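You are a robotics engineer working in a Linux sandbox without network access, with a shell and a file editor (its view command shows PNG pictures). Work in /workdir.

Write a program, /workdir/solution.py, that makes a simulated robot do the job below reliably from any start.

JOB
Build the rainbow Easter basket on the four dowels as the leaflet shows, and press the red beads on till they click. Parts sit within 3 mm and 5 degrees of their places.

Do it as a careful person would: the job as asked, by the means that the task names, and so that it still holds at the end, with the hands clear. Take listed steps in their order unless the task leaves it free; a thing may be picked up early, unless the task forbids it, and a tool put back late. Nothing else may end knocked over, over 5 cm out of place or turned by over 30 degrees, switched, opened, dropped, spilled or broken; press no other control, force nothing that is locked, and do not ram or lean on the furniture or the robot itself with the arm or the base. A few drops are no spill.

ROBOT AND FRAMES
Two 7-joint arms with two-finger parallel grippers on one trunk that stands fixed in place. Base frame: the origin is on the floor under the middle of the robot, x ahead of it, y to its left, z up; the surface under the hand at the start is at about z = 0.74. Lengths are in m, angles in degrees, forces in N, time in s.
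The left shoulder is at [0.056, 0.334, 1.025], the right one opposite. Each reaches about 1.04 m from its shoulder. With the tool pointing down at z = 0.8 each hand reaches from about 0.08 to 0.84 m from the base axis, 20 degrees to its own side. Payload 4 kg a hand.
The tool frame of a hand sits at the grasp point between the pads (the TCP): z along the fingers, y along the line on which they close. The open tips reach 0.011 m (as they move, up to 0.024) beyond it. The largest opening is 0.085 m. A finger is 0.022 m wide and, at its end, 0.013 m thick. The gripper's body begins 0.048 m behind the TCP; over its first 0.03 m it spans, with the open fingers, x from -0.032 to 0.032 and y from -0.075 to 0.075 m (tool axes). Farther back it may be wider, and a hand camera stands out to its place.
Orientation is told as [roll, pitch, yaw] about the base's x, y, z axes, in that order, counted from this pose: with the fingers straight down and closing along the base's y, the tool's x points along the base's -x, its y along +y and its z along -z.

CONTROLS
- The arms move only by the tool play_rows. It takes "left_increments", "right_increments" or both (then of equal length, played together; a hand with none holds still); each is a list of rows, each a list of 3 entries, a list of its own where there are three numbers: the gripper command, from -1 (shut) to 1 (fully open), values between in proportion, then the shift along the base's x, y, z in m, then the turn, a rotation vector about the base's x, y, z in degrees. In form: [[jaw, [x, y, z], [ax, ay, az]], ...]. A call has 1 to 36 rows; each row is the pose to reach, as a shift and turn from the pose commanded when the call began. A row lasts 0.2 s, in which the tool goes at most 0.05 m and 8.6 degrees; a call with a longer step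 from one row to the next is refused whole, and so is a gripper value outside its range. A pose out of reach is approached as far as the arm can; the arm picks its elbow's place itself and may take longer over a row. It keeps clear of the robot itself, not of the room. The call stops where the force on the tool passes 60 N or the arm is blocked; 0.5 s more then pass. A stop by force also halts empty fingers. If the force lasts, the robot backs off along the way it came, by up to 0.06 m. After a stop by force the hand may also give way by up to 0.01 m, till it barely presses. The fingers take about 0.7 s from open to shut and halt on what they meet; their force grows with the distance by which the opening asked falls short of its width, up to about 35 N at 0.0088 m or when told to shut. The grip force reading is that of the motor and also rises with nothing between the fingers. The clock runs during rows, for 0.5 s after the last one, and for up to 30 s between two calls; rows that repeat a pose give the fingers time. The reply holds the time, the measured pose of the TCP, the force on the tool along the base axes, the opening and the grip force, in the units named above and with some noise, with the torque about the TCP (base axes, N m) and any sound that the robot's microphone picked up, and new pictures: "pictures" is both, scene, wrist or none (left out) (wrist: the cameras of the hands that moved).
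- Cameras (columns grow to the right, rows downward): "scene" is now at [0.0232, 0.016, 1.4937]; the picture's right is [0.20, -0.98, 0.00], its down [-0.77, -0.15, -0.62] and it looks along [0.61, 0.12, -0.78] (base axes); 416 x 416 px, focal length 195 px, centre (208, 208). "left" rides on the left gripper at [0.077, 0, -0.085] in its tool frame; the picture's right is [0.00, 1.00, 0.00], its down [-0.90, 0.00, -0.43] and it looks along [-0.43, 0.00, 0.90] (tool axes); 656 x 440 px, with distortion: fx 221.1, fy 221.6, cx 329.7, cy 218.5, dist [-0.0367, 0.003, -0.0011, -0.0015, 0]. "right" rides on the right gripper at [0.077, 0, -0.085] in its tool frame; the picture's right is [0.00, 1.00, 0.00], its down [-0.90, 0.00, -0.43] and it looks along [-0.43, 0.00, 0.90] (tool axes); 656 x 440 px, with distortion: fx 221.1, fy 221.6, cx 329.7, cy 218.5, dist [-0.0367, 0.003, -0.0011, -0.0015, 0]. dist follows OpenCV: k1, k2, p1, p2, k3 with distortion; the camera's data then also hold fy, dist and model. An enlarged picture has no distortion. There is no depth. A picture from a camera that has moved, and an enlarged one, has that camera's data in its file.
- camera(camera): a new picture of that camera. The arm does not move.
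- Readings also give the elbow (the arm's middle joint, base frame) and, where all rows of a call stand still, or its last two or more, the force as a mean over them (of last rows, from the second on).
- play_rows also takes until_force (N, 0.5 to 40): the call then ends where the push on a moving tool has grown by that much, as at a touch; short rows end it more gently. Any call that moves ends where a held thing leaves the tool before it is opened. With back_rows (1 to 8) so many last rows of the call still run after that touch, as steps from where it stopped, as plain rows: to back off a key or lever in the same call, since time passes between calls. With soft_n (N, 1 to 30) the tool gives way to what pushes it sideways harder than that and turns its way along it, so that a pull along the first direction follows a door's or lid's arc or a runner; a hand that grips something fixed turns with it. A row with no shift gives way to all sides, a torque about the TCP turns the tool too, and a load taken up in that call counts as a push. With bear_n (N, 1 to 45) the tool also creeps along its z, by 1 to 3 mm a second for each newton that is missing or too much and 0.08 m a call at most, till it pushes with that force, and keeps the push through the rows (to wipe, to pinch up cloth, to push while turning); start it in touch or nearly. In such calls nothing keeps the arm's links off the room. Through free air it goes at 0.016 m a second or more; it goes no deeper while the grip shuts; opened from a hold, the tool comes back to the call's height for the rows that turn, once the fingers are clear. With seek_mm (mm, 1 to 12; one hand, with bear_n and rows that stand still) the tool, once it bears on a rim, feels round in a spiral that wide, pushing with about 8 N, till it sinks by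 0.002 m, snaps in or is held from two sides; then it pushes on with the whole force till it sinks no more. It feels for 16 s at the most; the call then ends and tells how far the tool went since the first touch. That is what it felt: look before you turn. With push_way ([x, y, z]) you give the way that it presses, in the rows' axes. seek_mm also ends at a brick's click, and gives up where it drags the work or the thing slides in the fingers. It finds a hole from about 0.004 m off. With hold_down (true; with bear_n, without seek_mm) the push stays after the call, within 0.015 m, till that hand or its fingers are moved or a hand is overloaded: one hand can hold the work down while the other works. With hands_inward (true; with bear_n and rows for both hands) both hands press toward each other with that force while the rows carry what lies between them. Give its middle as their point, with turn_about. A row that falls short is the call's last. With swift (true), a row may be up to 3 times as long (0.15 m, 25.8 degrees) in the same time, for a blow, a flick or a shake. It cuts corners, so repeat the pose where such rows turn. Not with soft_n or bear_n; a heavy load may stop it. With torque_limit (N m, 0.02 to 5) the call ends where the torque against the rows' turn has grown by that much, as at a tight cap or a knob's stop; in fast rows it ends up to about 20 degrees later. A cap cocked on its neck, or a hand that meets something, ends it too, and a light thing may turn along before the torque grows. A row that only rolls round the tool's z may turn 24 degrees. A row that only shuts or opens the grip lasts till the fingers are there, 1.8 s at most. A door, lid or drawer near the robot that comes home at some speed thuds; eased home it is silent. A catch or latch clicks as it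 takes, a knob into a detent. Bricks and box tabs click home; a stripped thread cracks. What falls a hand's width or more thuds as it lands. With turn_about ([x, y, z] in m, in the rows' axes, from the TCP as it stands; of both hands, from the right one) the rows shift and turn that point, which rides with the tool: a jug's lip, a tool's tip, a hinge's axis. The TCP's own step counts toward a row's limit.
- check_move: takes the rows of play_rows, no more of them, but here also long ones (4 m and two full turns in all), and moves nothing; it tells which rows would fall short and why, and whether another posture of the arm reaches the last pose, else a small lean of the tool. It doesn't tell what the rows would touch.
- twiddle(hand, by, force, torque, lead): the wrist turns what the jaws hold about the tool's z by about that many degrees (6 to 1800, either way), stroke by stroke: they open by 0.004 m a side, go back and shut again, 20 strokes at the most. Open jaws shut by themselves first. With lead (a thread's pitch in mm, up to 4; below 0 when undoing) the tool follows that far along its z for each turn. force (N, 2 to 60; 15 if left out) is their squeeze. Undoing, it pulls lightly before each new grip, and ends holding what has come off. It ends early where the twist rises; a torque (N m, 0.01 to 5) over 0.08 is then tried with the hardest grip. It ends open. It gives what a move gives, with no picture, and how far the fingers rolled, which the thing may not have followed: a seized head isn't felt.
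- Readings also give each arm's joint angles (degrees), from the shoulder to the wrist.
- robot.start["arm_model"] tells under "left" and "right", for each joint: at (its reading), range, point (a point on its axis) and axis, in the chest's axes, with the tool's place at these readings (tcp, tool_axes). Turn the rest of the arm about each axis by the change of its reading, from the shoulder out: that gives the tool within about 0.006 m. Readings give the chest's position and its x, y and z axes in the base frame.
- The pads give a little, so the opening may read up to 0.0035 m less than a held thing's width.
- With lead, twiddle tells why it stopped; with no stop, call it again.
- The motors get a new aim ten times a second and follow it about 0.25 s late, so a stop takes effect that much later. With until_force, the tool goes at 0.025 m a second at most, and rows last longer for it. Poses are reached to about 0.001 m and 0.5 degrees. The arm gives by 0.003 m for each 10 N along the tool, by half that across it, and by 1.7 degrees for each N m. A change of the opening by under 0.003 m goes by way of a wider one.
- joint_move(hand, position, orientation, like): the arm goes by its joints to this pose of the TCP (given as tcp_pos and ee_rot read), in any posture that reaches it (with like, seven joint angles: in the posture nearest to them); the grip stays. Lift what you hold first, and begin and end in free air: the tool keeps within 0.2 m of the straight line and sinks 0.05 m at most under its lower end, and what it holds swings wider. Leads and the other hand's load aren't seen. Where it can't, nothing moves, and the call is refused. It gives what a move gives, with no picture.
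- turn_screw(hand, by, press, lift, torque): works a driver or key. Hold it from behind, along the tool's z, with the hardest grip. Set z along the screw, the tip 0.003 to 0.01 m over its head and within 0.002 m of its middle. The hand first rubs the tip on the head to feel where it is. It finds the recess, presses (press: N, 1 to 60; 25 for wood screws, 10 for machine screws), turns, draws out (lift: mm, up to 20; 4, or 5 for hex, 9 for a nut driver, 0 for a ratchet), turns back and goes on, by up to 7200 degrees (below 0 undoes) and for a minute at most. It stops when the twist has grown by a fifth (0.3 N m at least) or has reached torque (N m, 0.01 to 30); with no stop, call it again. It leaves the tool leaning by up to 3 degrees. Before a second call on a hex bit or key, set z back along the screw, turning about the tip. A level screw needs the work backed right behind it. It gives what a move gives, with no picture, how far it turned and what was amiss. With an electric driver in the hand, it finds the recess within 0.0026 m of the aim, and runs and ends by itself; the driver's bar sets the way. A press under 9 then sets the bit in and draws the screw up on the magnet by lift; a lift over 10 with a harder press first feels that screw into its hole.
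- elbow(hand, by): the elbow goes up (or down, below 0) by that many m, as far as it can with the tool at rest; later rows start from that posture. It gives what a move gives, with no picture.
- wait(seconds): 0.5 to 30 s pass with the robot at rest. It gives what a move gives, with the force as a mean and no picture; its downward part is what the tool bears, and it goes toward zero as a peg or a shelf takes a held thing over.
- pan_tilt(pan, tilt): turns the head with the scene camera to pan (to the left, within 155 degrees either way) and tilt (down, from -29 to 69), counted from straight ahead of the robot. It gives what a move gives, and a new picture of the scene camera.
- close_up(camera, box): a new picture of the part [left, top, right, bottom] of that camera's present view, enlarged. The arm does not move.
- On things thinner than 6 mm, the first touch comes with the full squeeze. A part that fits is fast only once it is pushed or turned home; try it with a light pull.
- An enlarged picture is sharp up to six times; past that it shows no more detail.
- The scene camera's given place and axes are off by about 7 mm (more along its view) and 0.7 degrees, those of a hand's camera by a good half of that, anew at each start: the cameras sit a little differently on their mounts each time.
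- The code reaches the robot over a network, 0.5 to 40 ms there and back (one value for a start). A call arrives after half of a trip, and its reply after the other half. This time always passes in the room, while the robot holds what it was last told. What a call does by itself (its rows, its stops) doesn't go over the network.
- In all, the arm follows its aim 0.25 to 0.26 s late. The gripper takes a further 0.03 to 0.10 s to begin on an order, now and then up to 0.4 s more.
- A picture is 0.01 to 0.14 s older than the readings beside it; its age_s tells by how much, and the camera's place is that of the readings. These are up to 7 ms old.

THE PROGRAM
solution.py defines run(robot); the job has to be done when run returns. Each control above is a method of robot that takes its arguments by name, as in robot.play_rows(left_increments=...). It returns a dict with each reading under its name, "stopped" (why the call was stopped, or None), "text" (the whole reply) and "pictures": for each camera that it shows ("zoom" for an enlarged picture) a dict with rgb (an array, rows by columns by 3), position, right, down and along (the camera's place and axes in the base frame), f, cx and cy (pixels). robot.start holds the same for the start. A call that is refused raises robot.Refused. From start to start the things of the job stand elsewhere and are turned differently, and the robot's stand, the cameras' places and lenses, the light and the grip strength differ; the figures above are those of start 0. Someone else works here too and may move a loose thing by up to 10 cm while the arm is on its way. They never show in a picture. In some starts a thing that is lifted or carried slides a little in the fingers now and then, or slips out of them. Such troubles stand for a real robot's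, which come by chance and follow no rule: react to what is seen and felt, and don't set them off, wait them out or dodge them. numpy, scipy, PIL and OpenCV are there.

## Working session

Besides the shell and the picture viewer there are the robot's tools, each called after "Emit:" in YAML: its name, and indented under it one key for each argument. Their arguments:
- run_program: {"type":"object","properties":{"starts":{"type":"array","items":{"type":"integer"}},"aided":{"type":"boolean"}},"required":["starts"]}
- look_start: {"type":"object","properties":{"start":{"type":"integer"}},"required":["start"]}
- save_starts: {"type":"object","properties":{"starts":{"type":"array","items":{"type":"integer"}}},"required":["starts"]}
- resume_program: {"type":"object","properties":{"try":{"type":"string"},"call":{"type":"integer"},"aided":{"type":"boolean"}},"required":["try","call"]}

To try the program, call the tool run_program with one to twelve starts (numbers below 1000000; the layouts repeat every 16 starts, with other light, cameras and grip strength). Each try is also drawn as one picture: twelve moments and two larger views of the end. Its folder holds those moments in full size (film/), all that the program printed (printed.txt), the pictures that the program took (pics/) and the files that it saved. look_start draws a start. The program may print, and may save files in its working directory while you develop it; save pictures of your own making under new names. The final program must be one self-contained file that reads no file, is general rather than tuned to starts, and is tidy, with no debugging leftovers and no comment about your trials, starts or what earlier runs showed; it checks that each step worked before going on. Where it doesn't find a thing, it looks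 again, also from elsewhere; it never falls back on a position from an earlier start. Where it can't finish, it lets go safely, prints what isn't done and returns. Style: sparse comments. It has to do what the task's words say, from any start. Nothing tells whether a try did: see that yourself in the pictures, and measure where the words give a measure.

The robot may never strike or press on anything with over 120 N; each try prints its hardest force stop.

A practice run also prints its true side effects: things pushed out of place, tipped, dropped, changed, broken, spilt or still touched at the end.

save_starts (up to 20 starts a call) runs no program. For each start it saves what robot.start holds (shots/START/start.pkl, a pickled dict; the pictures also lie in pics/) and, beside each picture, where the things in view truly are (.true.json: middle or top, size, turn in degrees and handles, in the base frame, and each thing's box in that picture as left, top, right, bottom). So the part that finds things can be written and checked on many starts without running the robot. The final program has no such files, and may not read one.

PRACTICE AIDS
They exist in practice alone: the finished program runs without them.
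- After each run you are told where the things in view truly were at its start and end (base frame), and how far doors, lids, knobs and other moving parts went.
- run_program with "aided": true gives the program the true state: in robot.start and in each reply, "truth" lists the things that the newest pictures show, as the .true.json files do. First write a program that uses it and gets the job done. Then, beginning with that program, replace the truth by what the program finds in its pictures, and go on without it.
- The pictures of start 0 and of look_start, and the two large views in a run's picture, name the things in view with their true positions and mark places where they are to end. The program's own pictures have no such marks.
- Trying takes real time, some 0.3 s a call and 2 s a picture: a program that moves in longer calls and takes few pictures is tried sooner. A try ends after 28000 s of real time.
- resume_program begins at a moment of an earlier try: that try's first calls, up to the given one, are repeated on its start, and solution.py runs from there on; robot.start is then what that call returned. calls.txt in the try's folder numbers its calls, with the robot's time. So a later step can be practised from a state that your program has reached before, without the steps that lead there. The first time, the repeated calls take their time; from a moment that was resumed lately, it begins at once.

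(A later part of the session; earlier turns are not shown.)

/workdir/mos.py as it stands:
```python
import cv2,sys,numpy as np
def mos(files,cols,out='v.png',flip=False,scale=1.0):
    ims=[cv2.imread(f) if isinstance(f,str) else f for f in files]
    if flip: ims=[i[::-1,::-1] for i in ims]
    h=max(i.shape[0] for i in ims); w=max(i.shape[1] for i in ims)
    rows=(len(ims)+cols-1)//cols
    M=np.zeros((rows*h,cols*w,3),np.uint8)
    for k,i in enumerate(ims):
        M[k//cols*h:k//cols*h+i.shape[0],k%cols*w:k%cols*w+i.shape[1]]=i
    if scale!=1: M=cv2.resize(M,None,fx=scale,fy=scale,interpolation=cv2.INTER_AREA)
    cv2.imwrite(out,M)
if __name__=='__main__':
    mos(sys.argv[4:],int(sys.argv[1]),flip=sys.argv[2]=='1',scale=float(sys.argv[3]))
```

```bash
cd /workdir && for d in runs/015*; do echo $d $(grep -c "line_up True" $d/notes.txt) $(grep -c "seat True" $d/notes.txt) $(grep -c "seat False" $d/notes.txt) $(grep -c "line_up False" $d/notes.txt); done; grep -h "reply" runs/015*/notes.txt | sed 's/^[^]]*] *//; s/[0-9][0-9.]*/N/g' | sort | uniq -c | sort -rn | head -20 | cut -c1-220; cat dev/t10.py dev/lib.py
```

```text
runs/015_start100 19 17 0 0
runs/015_start101 18 17 0 0
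runs/015_start102 8 8 0 0
runs/015_start103 17 17 0 0
runs/015_start104 17 17 0 0
runs/015_start106 17 17 0 0
runs/015_start107 0 0 0 0
runs/015_start108 17 17 0 0
runs/015_start109 3 3 0 0
runs/015_start111 17 17 0 0
runs/015_start97 20 17 0 0
runs/015_start98 18 17 0 0
     36 reply: heard: snap
      2 reply: right hand out of reach, approached as far as the arm can: row N (row N: the arm would meet the robot's body; short by N m and N degrees)
      2 reply: heard: thud | stopped in row N (left hand): the held thing left the tool
      1 reply: stopped in row N (right hand): the held thing left the tool
      1 reply: heard: thud, thud | stopped in row N (right hand): the held thing left the tool
      1 reply: heard: thud, thud | stopped in row N (left hand): the held thing left the tool
      1 reply: heard: thud | stopped in row N (right hand): the held thing left the tool
from lib import *
import json
def world(s):
    d=pickle.load(open(f'/workdir/shots/{s}/start.pkl','rb')); r=types.SimpleNamespace(start=d)
    arms=[Arm(r,x) for x in('left','right')]; sc=Scene(arms)
    th={}
    for c in('scene','left','right'):
        for t in json.load(open(f'/workdir/shots/{s}/pics/000_{c}.true.json'))['things']: th[tuple(t['centre'])]=t
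    for t in th.values():
        c=np.array(t['centre']); n=t['name']
        if 'base' in n: sc.base=Base('green',level((*c[:2],.767),wrap(t['yaw'],90)))
        elif 'hoop' in n: sc.loose.append(Hoop('white',level((*c[:2],c[2]-.0415),t['yaw'])))
        elif 'bead' in n: sc.loose.append(Bead('red',level((*c[:2],c[2]-.0015),0)))
        elif 'slat' in n:
            T=level((*c[:2],c[2]+.0005),t['yaw']); p=Slat('purple',T); p.tilt=t['tilt']; sc.loose.append(p)
    sp=np.array([p.position for p in sc.loose]); sc.area=box(*zip(sp.min(0),sp.max(0)))[:,:2]
    for p in sc.loose:
        if getattr(p,'tilt',0)>8:
            o=[p.T@tilted(k*p.tilt,0) for k in(1,-1)]; p.T=min(o,key=lambda T:sc.inside(T[:3,3]+.01*T[:3,2]))
        else: p.T=p.resting(p.T)
    V=[a.first for a in arms]
    l=Plan(V,sc.base.position[:2]+[.4,0],(.2,.5),TABLE).find(Leaflet,'white',.3)
    if l: sc.leaflet=Leaflet('white',l[0].T@tilted(0,23))
    return sc
if __name__=='__main__':
  for s in map(int,sys.argv[1:]):
    sc=world(s); steps=list(leaflet_steps()); print('start',s,sc.base.position,sc.leaflet and sc.leaflet.position,len(sc.loose))
    for p in sc.loose:
        seats=steps[6][2] if isinstance(p,Hoop) else steps[7][2] if isinstance(p,Bead) else steps[0][2]
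        seat=min(seats,key=lambda T:abs((sc.base.T@T)[1,3]-p.position[1])); t0=time.time()
        try: a,g,d=sc.grasp(p,seat)
        except Trouble as e: print('   !!',e,p.position); continue
        ln=tool_lean(g.T); dt=time.time()-t0
        if not d or np.linalg.norm(ln)>1 or dt>2 or p.position[2]<.75:
            print('  ',type(p).__name__,p.position,getattr(p,'tilt',''),a.side,'direct' if d else 'RELAY','lean',ln[:2].round(),'off',round(g.hold[0,3],3),'bite',round(g.bite*1e3,1),'room',round((g.opening-g.span)*1e3),'tw',round(a.twist(g.T)),'clr',round(1e3*clearance(g.T,g.opening,sc.cloud(p.position,p))),'t',round(dt,1))
import sys,glob,pickle,time,types; sys.path.insert(0,'/workdir')
from mos import mos
exec(''.join(open(f).read() for f in sorted(glob.glob('/workdir/src/*.py'))))
np.set_printoptions(suppress=True,linewidth=200,precision=3)
class Fake:
    def __init__(s,side): s.side=side; s.mount=np.eye(4)
def views_of(L,arms=None):
    arms=arms or {s:Fake(s) for s in('left','right')}
    V=[]
    for e in L:
        a=arms[e['side']]; a.T=e['T']; a.width=e['width']; v=View(e['pic'],a); v.e=e; V.append(v)
    return V,arms
def draw(v,parts,hidden=(),k=1,reach=.0012):
    im=cv2.resize(np.clip(v.picture['rgb'],0,255).astype(np.uint8)[...,::-1],None,fx=k,fy=k,interpolation=cv2.INTER_CUBIC)
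    fr=v.free(hidden)
    cs,_=cv2.findContours(cv2.resize(fr,None,fx=k,fy=k,interpolation=0),cv2.RETR_LIST,cv2.CHAIN_APPROX_NONE); cv2.drawContours(im,cs,-1,(255,255,0),1)
    for p in parts:
        for m in marks_of(p,p.T,v,fr,reach):
            for u,d in zip(m['uv'],misses(m,p.T)): cv2.circle(im,tuple(np.round((u+.5)*k-.5).astype(int)),1,(0,255,0) if abs(d)<.0005 else (0,0,255),-1)
        for c,piece in p.outlines:
            h=cv2.convexHull(np.round(((v.project(place(p.T,piece))+.5)*k-.5)*16).clip(-1e6,1e6).astype(np.int32)); cv2.polylines(im,[h],True,(255,0,0),1,cv2.LINE_AA,4) if k>1 else None
    return im
```

```bash
cd /workdir && for d in runs/013* runs/014* runs/015*; do grep -B4 -A2 -E "by \[ ?-?0\.003[45] |by \[.* ?-?0\.003[45] +-?0\. +\]" $d/notes.txt | grep -E "grasp|shift|pick|TROUB" | sed "s|^|${d#runs/} |" | cut -c1-150; done | grep -v -E "015_start(98|107)" | head -70
```

```text
014_start11 [79 149s] grasp purple slat [0.2484 0.1034 0.7445] y89.8 rp[ 0. -0.] left direct=False lean[-12.   0.] off-0.051 bite1.2 room5 span0.0180 
014_start11 [87 170s] shift left at [0.2465 0.0591 0.7736] F[-0.5  0.1 -0.3] w0.0228 by [-0.     -0.0023 -0.0108]
014_start11 [88 172s] shift left at [0.2438 0.0586 0.7736] F[ 1.6 -1.4  2.6] w0.0228 by [-0.0035  0.      0.    ]
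014_start11 [89 173s] shift left at [0.2395 0.0588 0.7734] F[ 0.  -0.7  2.4] w0.0228 by [-0.0035  0.      0.    ]
014_start11 [90 174s] shift left at [0.2359 0.059  0.7713] F[0.3 0.6 0.3] w0.0228 by [-0.0035  0.      0.    ]
014_start11 [91 176s] shift left at [0.2328 0.0587 0.7693] F[-0.5 -0.1  0.3] w0.0228 by [-0.0035  0.      0.    ]
014_start11 [95 180s] pick False left at [0.233  0.0569 0.8115] F[-0.5  1.  -0.7] w0.018 hold z 0.0162 planned 0.0124
014_start14 [56 104s] grasp pink slat [ 0.254  -0.1749  0.7445] y90.4 rp[ 0. -0.] right direct=False lean[ 0. -0.] off-0.052 bite3.5 room9 span0.0180 
014_start14 [61 116s] shift right at [ 0.2543 -0.1219  0.7717] F[0.4 0.  1.9] w0.0274 by [-0.      0.     -0.0125]
014_start14 [62 117s] shift right at [ 0.2505 -0.1219  0.7711] F[-0.1  0.1 -0.3] w0.0274 by [-0.0035 -0.     -0.    ]
014_start14 [63 119s] shift right at [ 0.247  -0.1219  0.768 ] F[-1.2 -0.3 -0.4] w0.0274 by [-0.0035 -0.     -0.    ]
014_start14 [67 123s] pick True right at [ 0.247  -0.1218  0.8107] F[ 0.2  0.5 -0.8] w0.0179 hold z 0.0243 planned 0.0209
014_start2 [80 148s] grasp pink slat [0.5644 0.2981 0.7445] y91.3 rp[ 0. -0.] left direct=False lean[ 0. -0.] off-0.052 bite3.5 room9 span0.0180 tw90 
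014_start2 [86 165s] shift left at [0.5632 0.3502 0.7716] F[-0.1  0.6  0.4] w0.0268 by [-0.    -0.    -0.012]
014_start2 [87 166s] shift left at [0.5663 0.3503 0.7715] F[-1.8 -0.1  3.8] w0.0268 by [ 0.0035  0.0001 -0.    ]
014_start2 [88 168s] shift left at [0.5702 0.3505 0.772 ] F[-1.9 -0.5  3.7] w0.0268 by [ 0.0035  0.0001 -0.    ]
014_start2 [89 169s] shift left at [0.5735 0.3508 0.7725] F[-0.9  0.4  3.2] w0.0268 by [ 0.0035  0.0001 -0.    ]
014_start2 [90 170s] shift left at [0.5769 0.351  0.7723] F[-1.5 -0.2  1.7] w0.0268 by [ 0.0035  0.0001 -0.    ]
014_start2 [91 172s] shift left at [0.5805 0.3514 0.7724] F[-0.6 -0.2  2.3] w0.0268 by [ 0.0035  0.0001 -0.    ]
014_start2 [92 173s] shift left at [0.5835 0.3514 0.7724] F[-0.8 -0.8  2.8] w0.0268 by [ 0.0035  0.0001 -0.    ]
014_start2 [93 174s] shift left at [0.588  0.3509 0.7727] F[ 1.2 -0.8  1.2] w0.0268 by [ 0.0035  0.0001 -0.    ]
014_start2 [94 176s] shift left at [0.5912 0.351  0.7726] F[-0.4  0.   3. ] w0.0268 by [ 0.0035  0.0001 -0.    ]
014_start2 [96 177s] TROUBLE in pick the fingers missed the pink slat
014_start2 [98 180s] grasp pink slat [0.5643 0.2981 0.7445] y91.3 rp[0. 0.] left direct=False lean[-0. -0.] off0.052 bite3.5 room9 span0.0180 tw-91 5.
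014_start2 [124 237s] grasp orange slat [0.1955 0.3063 0.7445] y91.7 rp[ 0. -0.] right direct=False lean[12.  0.] off0.051 bite1.2 room9 span0.0180 tw
014_start2 [133 250s] shift right at [0.1962 0.2481 0.7734] F[0.3 0.8 0.8] w0.0277 by [-0.0001  0.0024 -0.0113]
014_start2 [134 251s] shift right at [0.1933 0.2479 0.7734] F[ 1.4 -0.7  2. ] w0.0277 by [-0.0035 -0.0001 -0.    ]
014_start2 [135 253s] shift right at [0.1895 0.2473 0.7736] F[ 0.1 -0.6  1.5] w0.0277 by [-0.0035 -0.0001 -0.    ]
014_start2 [136 254s] shift right at [0.1853 0.2476 0.7721] F[-0.8 -0.6  0.2] w0.0272 by [-0.0035 -0.0001 -0.    ]
014_start2 [137 255s] shift right at [0.1827 0.2475 0.7706] F[-0.3  0.4  0. ] w0.0276 by [-0.0035 -0.0001 -0.    ]
014_start2 [138 256s] shift right at [0.1814 0.2479 0.7696] F[-0.7 -0.1  0.9] w0.0276 by [-0.0035 -0.0001 -0.    ]
014_start2 [142 260s] pick False right at [0.1807 0.2477 0.8124] F[ 0.3 -0.1 -0.4] w0.0179 hold z 0.0372 planned 0.0340
```

```bash
cd /workdir && awk '/^start/{s=$2} /\[0\.74, /{print s, $0}' lay.txt | cut -c1-120; cat ortho.py | head -40
```

```text
1     basket slat [0.348, -0.085, 0.749] [0.14, 0.018, 0.009] 88.0 90 [0.74, 0.758] {}
1     basket slat [0.735, 0.069, 0.744] [0.14, 0.018, 0.009] 94.0 0 [0.74, 0.749] {}
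1     wooden bead [0.716, 0.207, 0.749] [0.021, 0.021, 0.018] -16.0 0 [0.74, 0.758] {}
2     basket slat [0.195, 0.306, 0.744] [0.14, 0.018, 0.009] 92.0 0 [0.74, 0.749] {}
2     basket slat [0.564, -0.212, 0.751] [0.14, 0.018, 0.009] 34.0 6 [0.74, 0.762] {}
2     basket slat [0.564, 0.298, 0.744] [0.14, 0.018, 0.009] -89.0 0 [0.74, 0.749] {}
2     basket slat [0.581, -0.005, 0.744] [0.14, 0.018, 0.009] -88.0 0 [0.74, 0.749] {}
3     wooden bead [0.243, 0.398, 0.749] [0.021, 0.021, 0.018] 67.0 0 [0.74, 0.758] {}
4     basket slat [0.434, -0.351, 0.751] [0.14, 0.018, 0.009] -16.0 14 [0.74, 0.762] {}
5     basket slat [0.691, 0.246, 0.744] [0.14, 0.018, 0.009] -73.0 0 [0.74, 0.749] {}
5     wooden bead [0.294, 0.384, 0.749] [0.021, 0.021, 0.018] -102.0 0 [0.74, 0.758] {}
6     basket slat [0.353, -0.154, 0.75] [0.14, 0.018, 0.009] 85.0 22 [0.74, 0.76] {}
6     basket slat [0.707, 0.46, 0.752] [0.14, 0.018, 0.009] -178.0 6 [0.74, 0.764] {}
6     basket slat [0.744, 0.086, 0.744] [0.14, 0.018, 0.009] -78.0 0 [0.74, 0.749] {}
7     basket slat [0.677, 0.431, 0.75] [0.14, 0.018, 0.009] -174.0 5 [0.74, 0.761] {}
7     basket slat [0.686, 0.264, 0.744] [0.14, 0.018, 0.009] 85.0 0 [0.74, 0.749] {}
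8     basket slat [0.822, -0.225, 0.75] [0.14, 0.018, 0.009] 11.0 4 [0.74, 0.76] {}
8     wooden bead [0.397, 0.184, 0.749] [0.021, 0.021, 0.018] 21.0 0 [0.74, 0.758] {}
10     basket slat [0.655, -0.158, 0.749] [0.14, 0.018, 0.009] 89.0 36 [0.74, 0.758] {}
10     basket slat [0.662, 0.327, 0.751] [0.14, 0.018, 0.009] 97.0 20 [0.74, 0.762] {}
11     basket slat [0.248, 0.103, 0.744] [0.14, 0.018, 0.009] -90.0 0 [0.74, 0.749] {}
11     wooden bead [0.632, 0.333, 0.749] [0.021, 0.021, 0.018] -89.0 0 [0.74, 0.758] {}
12     basket slat [0.404, 0.044, 0.749] [0.14, 0.018, 0.009] -90.0 36 [0.74, 0.758] {}
12     basket slat [0.407, 0.256, 0.752] [0.14, 0.018, 0.009] -74.0 16 [0.74, 0.764] {}
12     basket slat [0.495, 0.501, 0.749] [0.14, 0.018, 0.009] 0.0 39 [0.74, 0.758] {}
12     wooden bead [0.786, 0.267, 0.749] [0.021, 0.021, 0.018] 72.0 0 [0.74, 0.758] {}
13     basket hoop [0.618, 0.095, 0.789] [0.14, 0.128, 0.089] -97.0 4 [0.74, 0.838] {}
13     basket slat [0.683, -0.126, 0.744] [0.14, 0.018, 0.009] -107.0 0 [0.74, 0.749] {}
13     wooden bead [0.67, 0.299, 0.749] [0.021, 0.021, 0.018] -76.0 0 [0.74, 0.758] {}
14     basket slat [0.254, -0.175, 0.744] [0.14, 0.018, 0.009] -90.0 0 [0.74, 0.749] {}
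14     basket slat [0.449, 0.442, 0.752] [0.14, 0.018, 0.009] 71.0 6 [0.74, 0.764] {}
14     basket slat [0.619, 0.267, 0.752] [0.14, 0.018, 0.009] 114.0 11 [0.74, 0.763] {}
15     basket slat [0.296, 0.22, 0.744] [0.14, 0.018, 0.009] -93.0 0 [0.74, 0.749] {}
15     basket slat [0.701, -0.083, 0.75] [0.14, 0.018, 0.009] 175.0 4 [0.74, 0.759] {}
15     wooden bead [0.294, 0.478, 0.749] [0.021, 0.021, 0.018] -97.0 0 [0.74, 0.758] {}
import pickle,numpy as np,cv2,json
from mos import mos
def proj(p,P):
    R=np.array([p['right'],p['down'],p['along']]); c=(P-np.array(p['position']))@R.T
    x=c[...,0]/c[...,2]; y=c[...,1]/c[...,2]
    if 'dist' in p:
        k1,k2,p1,p2,k3=p['dist']; r2=x*x+y*y; k=1+k1*r2+k2*r2*r2+k3*r2**3
        x,y=x*k+2*p1*x*y+p2*(r2+2*x*x), y*k+p1*(r2+2*y*y)+2*p2*x*y
    return np.stack([p['f']*x+p['cx'],p.get('fy',p['f'])*y+p['cy']],-1)
if __name__=='__main__':
  for g in range(2):
    ims=[]
    for s in range(g*8,g*8+8):
        d=pickle.load(open(f'shots/{s}/start.pkl','rb'))
        b=[t for t in json.load(open(f'shots/{s}/pics/000_scene.true.json'))['things'] if 'base' in t['name']][0]['centre']
        xs=b[0]+0.42-np.arange(0,0.62,0.00133); ys=b[1]+0.55-np.arange(0,1.1,0.00133)
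        P=np.stack(np.broadcast_arrays(xs[:,None],ys[None,:],0.748),-1)
        o=[]
        for c in('left','right'):
            p=d['pictures'][c]; uv=proj(p,P).astype(np.float32)
            o.append(cv2.remap(p['rgb'][...,::-1],uv[...,0],uv[...,1],cv2.INTER_CUBIC))
        w=len(ys)//2
        im=np.hstack([o[0][:,:w],o[1][:,w:]]).copy()
        cv2.putText(im,str(s),(5,30),0,1,(0,255,255),2)
        ims.append(im)
    mos(ims,2,f'o{g}.png')
```

```bash
cd /workdir && for r in 014_start0 014_start9; do grep -E "======|DROPPED|fit red|TROUBLE|TRUTH" runs/$r/notes.txt | cut -c1-260 | head -44; done
```

```text
[51 79s] ====== red bead [ 0.403  -0.2138  0.752 ]
[58 102s]    fit red bead pics[56, 59] q=0.99 d=[-0.9 -0.8 -3.6] r=[-0. -0.  0.]
[58 102s] TRUTH [([0.605, 0.335, 0.757], -150.0, 0), ([0.402, -0.215, 0.749], 175.0, 0)]
[62 114s]    fit red bead pics[63] q=1.00 d=[-0.3 -0.4 -0. ] r=[ 0.  0. -0.]
[77 138s] DROPPED at [ 0.485  -0.1398  0.7726] 0.1 TRUTH [([0.593, -0.146, 0.759], 64.0, 73), ([0.431, -0.171, 0.757], 103.0, 0)]
[77 138s] ====== red bead [ 0.595  -0.1438  0.752 ]
[85 154s]    fit red bead pics[83, 86] q=0.90 d=[-1.1 -0.4  6.5] r=[-0.  0.  0.]
[85 154s] TRUTH [([0.593, -0.146, 0.759], 64.0, 73), ([0.431, -0.171, 0.757], 103.0, 0)]
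[88 159s]    fit red bead pics[89] q=0.86 d=[-0.9 -0.9  0. ] r=[-0.   0.   0.4]
[102 178s] DROPPED at [ 0.5152 -0.1248  0.7755] 0.03 TRUTH [([0.476, -0.082, 0.757], -47.0, 121), ([0.431, -0.171, 0.757], 103.0, 0)]
[102 178s] ====== red bead [0.605  0.3362 0.752 ]
[112 190s]    fit red bead pics[109, 113] q=1.00 d=[-0.3 -0.8  3.4] r=[-0. -0.  0.]
[112 190s] TRUTH [([0.605, 0.335, 0.757], -150.0, 0), ([0.476, -0.082, 0.757], -47.0, 121)]
[115 194s]    fit red bead pics[116] q=1.00 d=[-0.2  0.  -0. ] r=[ 0.  -0.   0.4]
[130 214s] DROPPED at [0.613  0.2922 0.7729] 0.1 TRUTH [([0.604, 0.468, 0.757], -145.0, 124), ([0.692, 0.433, 0.757], 69.0, 0)]
[130 214s] ====== red bead [0.603  0.4722 0.752 ]
[136 221s]    fit red bead pics[134, 137] q=0.91 d=[ 2.2 -4.   5.2] r=[ 0. -0.  0.]
[136 221s] TRUTH [([0.604, 0.468, 0.757], -145.0, 124), ([0.692, 0.433, 0.757], 69.0, 0)]
[136 221s] ====== red bead [ 0.431  -0.1698  0.752 ]
[143 230s]    fit red bead pics[141, 144] q=1.00 d=[ 0.3 -0.7  3.3] r=[-0. -0. -0.]
[143 230s] TRUTH [([0.604, 0.468, 0.757], -145.0, 124), ([0.692, 0.433, 0.757], 69.0, 0)]
[146 235s]    fit red bead pics[147] q=1.00 d=[-0.5 -0.  -0. ] r=[ 0.   0.  -0.3]
[161 257s] DROPPED at [ 0.485  -0.1558  0.7735] 0.1 TRUTH [([0.604, 0.468, 0.757], -145.0, 124), ([0.692, 0.433, 0.757], 69.0, 0)]
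[161 257s] ====== red bead [ 0.499  -0.0778  0.752 ]
[167 263s]    fit red bead pics[165, 168] q=0.99 d=[-1.2 -1.4  5. ] r=[-0. -0. -0.]
[167 263s] TRUTH [([0.604, 0.468, 0.757], -145.0, 124), ([0.692, 0.433, 0.757], 69.0, 0)]
[171 267s]    fit red bead pics[172] q=0.92 d=[-0.9 -0.1  0. ] r=[-0. -0.  0.]
[185 288s] DROPPED at [ 0.517  -0.1238  0.7741] 0.03 TRUTH [([0.604, 0.468, 0.757], -145.0, 124), ([0.692, 0.433, 0.757], 69.0, 0)]
[185 288s] ====== red bead [0.691  0.4342 0.752 ]
[191 296s]    fit red bead pics[189, 192] q=0.99 d=[ 1.3 -1.3  3.4] r=[-0. -0.  0.]
[191 296s] TRUTH [([0.604, 0.468, 0.757], -145.0, 124), ([0.692, 0.433, 0.757], 69.0, 0)]
[195 300s]    fit red bead pics[196] q=1.00 d=[-0.2 -0.  -0. ] r=[0. 0. 0.]
[210 320s] DROPPED at [0.517  0.4362 0.7722] 0.1 TRUTH [([0.604, 0.468, 0.757], -145.0, 124), ([0.268, 0.612, 0.009], -40.0, 0)]
[210 320s] ====== white hoop [0.713  0.1142 0.752 ]
[218 327s] TRUTH [([0.712, 0.114, 0.792], -69.0, 0)]
[235 351s] DROPPED at [ 0.5636 -0.1543  0.8501] 0.1 TRUTH [([0.573, -0.11, 0.804], -105.0, 3)]
[50 77s] ====== red bead [ 0.4903 -0.2725  0.752 ]
[58 100s]    fit red bead pics[55, 59] q=0.99 d=[2.2 2.6 4.2] r=[-0. -0. -0.]
[58 100s] TRUTH [([0.448, 0.372, 0.757], 137.0, 0), ([0.28, 0.296, 0.757], -147.0, 0)]
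[61 105s]    fit red bead pics[62] q=1.00 d=[-0.1 -0.1  0. ] r=[ 0.   0.  -0.1]
[74 123s] DROPPED at [ 0.4873 -0.2525  0.7722] 0.1 TRUTH [([0.448, 0.372, 0.757], 137.0, 0), ([0.28, 0.296, 0.757], -147.0, 0)]
[74 123s] ====== red bead [ 0.4853 -0.1925  0.752 ]
[81 129s]    fit red bead pics[79, 82] q=0.98 d=[ 1.6 -1.7  3.6] r=[0. 0. 0.]
[81 129s] TRUTH [([0.448, 0.372, 0.757], 137.0, 0), ([0.28, 0.296, 0.757], -147.0, 0)]
[84 133s]    fit red bead pics[85] q=1.00 d=[-0.3  0.2 -0. ] r=[-0.   0.   0.1]
[97 151s] DROPPED at [ 0.4553 -0.1725  0.7734] 0.03 TRUTH [([0.448, 0.372, 0.757], 137.0, 0), ([0.28, 0.296, 0.757], -147.0, 0)]
[97 151s] ====== red bead [ 0.4243 -0.2825  0.752 ]
[103 156s]    fit red bead pics[101, 104] q=1.00 d=[-1.1 -0.8  3.8] r=[-0.  0.  0.]
[103 156s] TRUTH [([0.448, 0.372, 0.757], 137.0, 0), ([0.28, 0.296, 0.757], -147.0, 0)]
[106 160s]    fit red bead pics[107] q=1.00 d=[-0.1 -0.3 -0. ] r=[0. 0. 0.]
[120 179s] DROPPED at [ 0.4393 -0.2685  0.7732] 0.1 TRUTH [([0.448, 0.372, 0.757], 137.0, 0), ([0.28, 0.296, 0.757], -147.0, 0)]
[120 179s] ====== red bead [ 0.3453 -0.2105  0.752 ]
[126 186s]    fit red bead pics[124, 127] q=0.97 d=[ 2.4 -1.3  6.5] r=[ 0. -0.  0.]
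[126 186s] TRUTH [([0.448, 0.372, 0.757], 137.0, 0), ([0.28, 0.296, 0.757], -147.0, 0)]
[126 186s] ====== red bead [0.2783 0.2975 0.752 ]
[133 196s]    fit red bead pics[131, 134] q=1.00 d=[ 2.  -1.3  3.6] r=[ 0.  0. -0.]
[133 196s] TRUTH [([0.448, 0.372, 0.757], 137.0, 0), ([0.28, 0.296, 0.757], -147.0, 0)]
[136 200s]    fit red bead pics[137] q=1.00 d=[ 0.2 -0.1 -0. ] r=[ 0.  -0.   0.7]
[151 222s] DROPPED at [0.4087 0.1969 0.7747] 0.1 TRUTH [([0.448, 0.372, 0.757], 137.0, 0), ([0.421, 0.29, 0.758], 124.0, 74)]
[151 222s] ====== red bead [0.4207 0.2909 0.752 ]
[151 222s] TROUBLE in grasp no hand can get at the red bead
[151 222s] ====== red bead [0.4483 0.3715 0.752 ]
[158 230s]    fit red bead pics[156, 159] q=1.00 d=[-0.1  0.9  2.9] r=[ 0. -0.  0.]
[158 230s] TRUTH [([0.448, 0.372, 0.757], 137.0, 0), ([0.421, 0.29, 0.758], 124.0, 74)]
[161 237s]    fit red bead pics[162] q=1.00 d=[-0.1 -0.1 -0. ] r=[0. 0. 0.]
[175 258s] DROPPED at [0.4073 0.1955 0.7733] 0.1 TRUTH [([0.43, 0.271, 0.757], -11.0, 131), ([0.421, 0.29, 0.758], 124.0, 74)]
[175 258s] ====== red bead [0.4313 0.2715 0.752 ]
[175 258s] TROUBLE in grasp no hand can get at the red bead
[175 258s] ====== white hoop [0.5763 0.1095 0.752 ]
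[181 267s] TRUTH [([0.577, 0.109, 0.792], -174.0, 0)]
[199 291s] DROPPED at [0.4553 0.1635 0.8498] 0.1 TRUTH [([0.476, 0.221, 0.802], -157.0, 9)]
```

```bash
cd /workdir/dev && python df.py 6 014_start0:83p,86p,89p,134p,137p,165p,168p,172p,109p,113p 014_start9:124p,127p && python -c "
import cv2; print(cv2.imread('/workdir/v.png').shape)"
```

```text
(355, 1574, 3)
```

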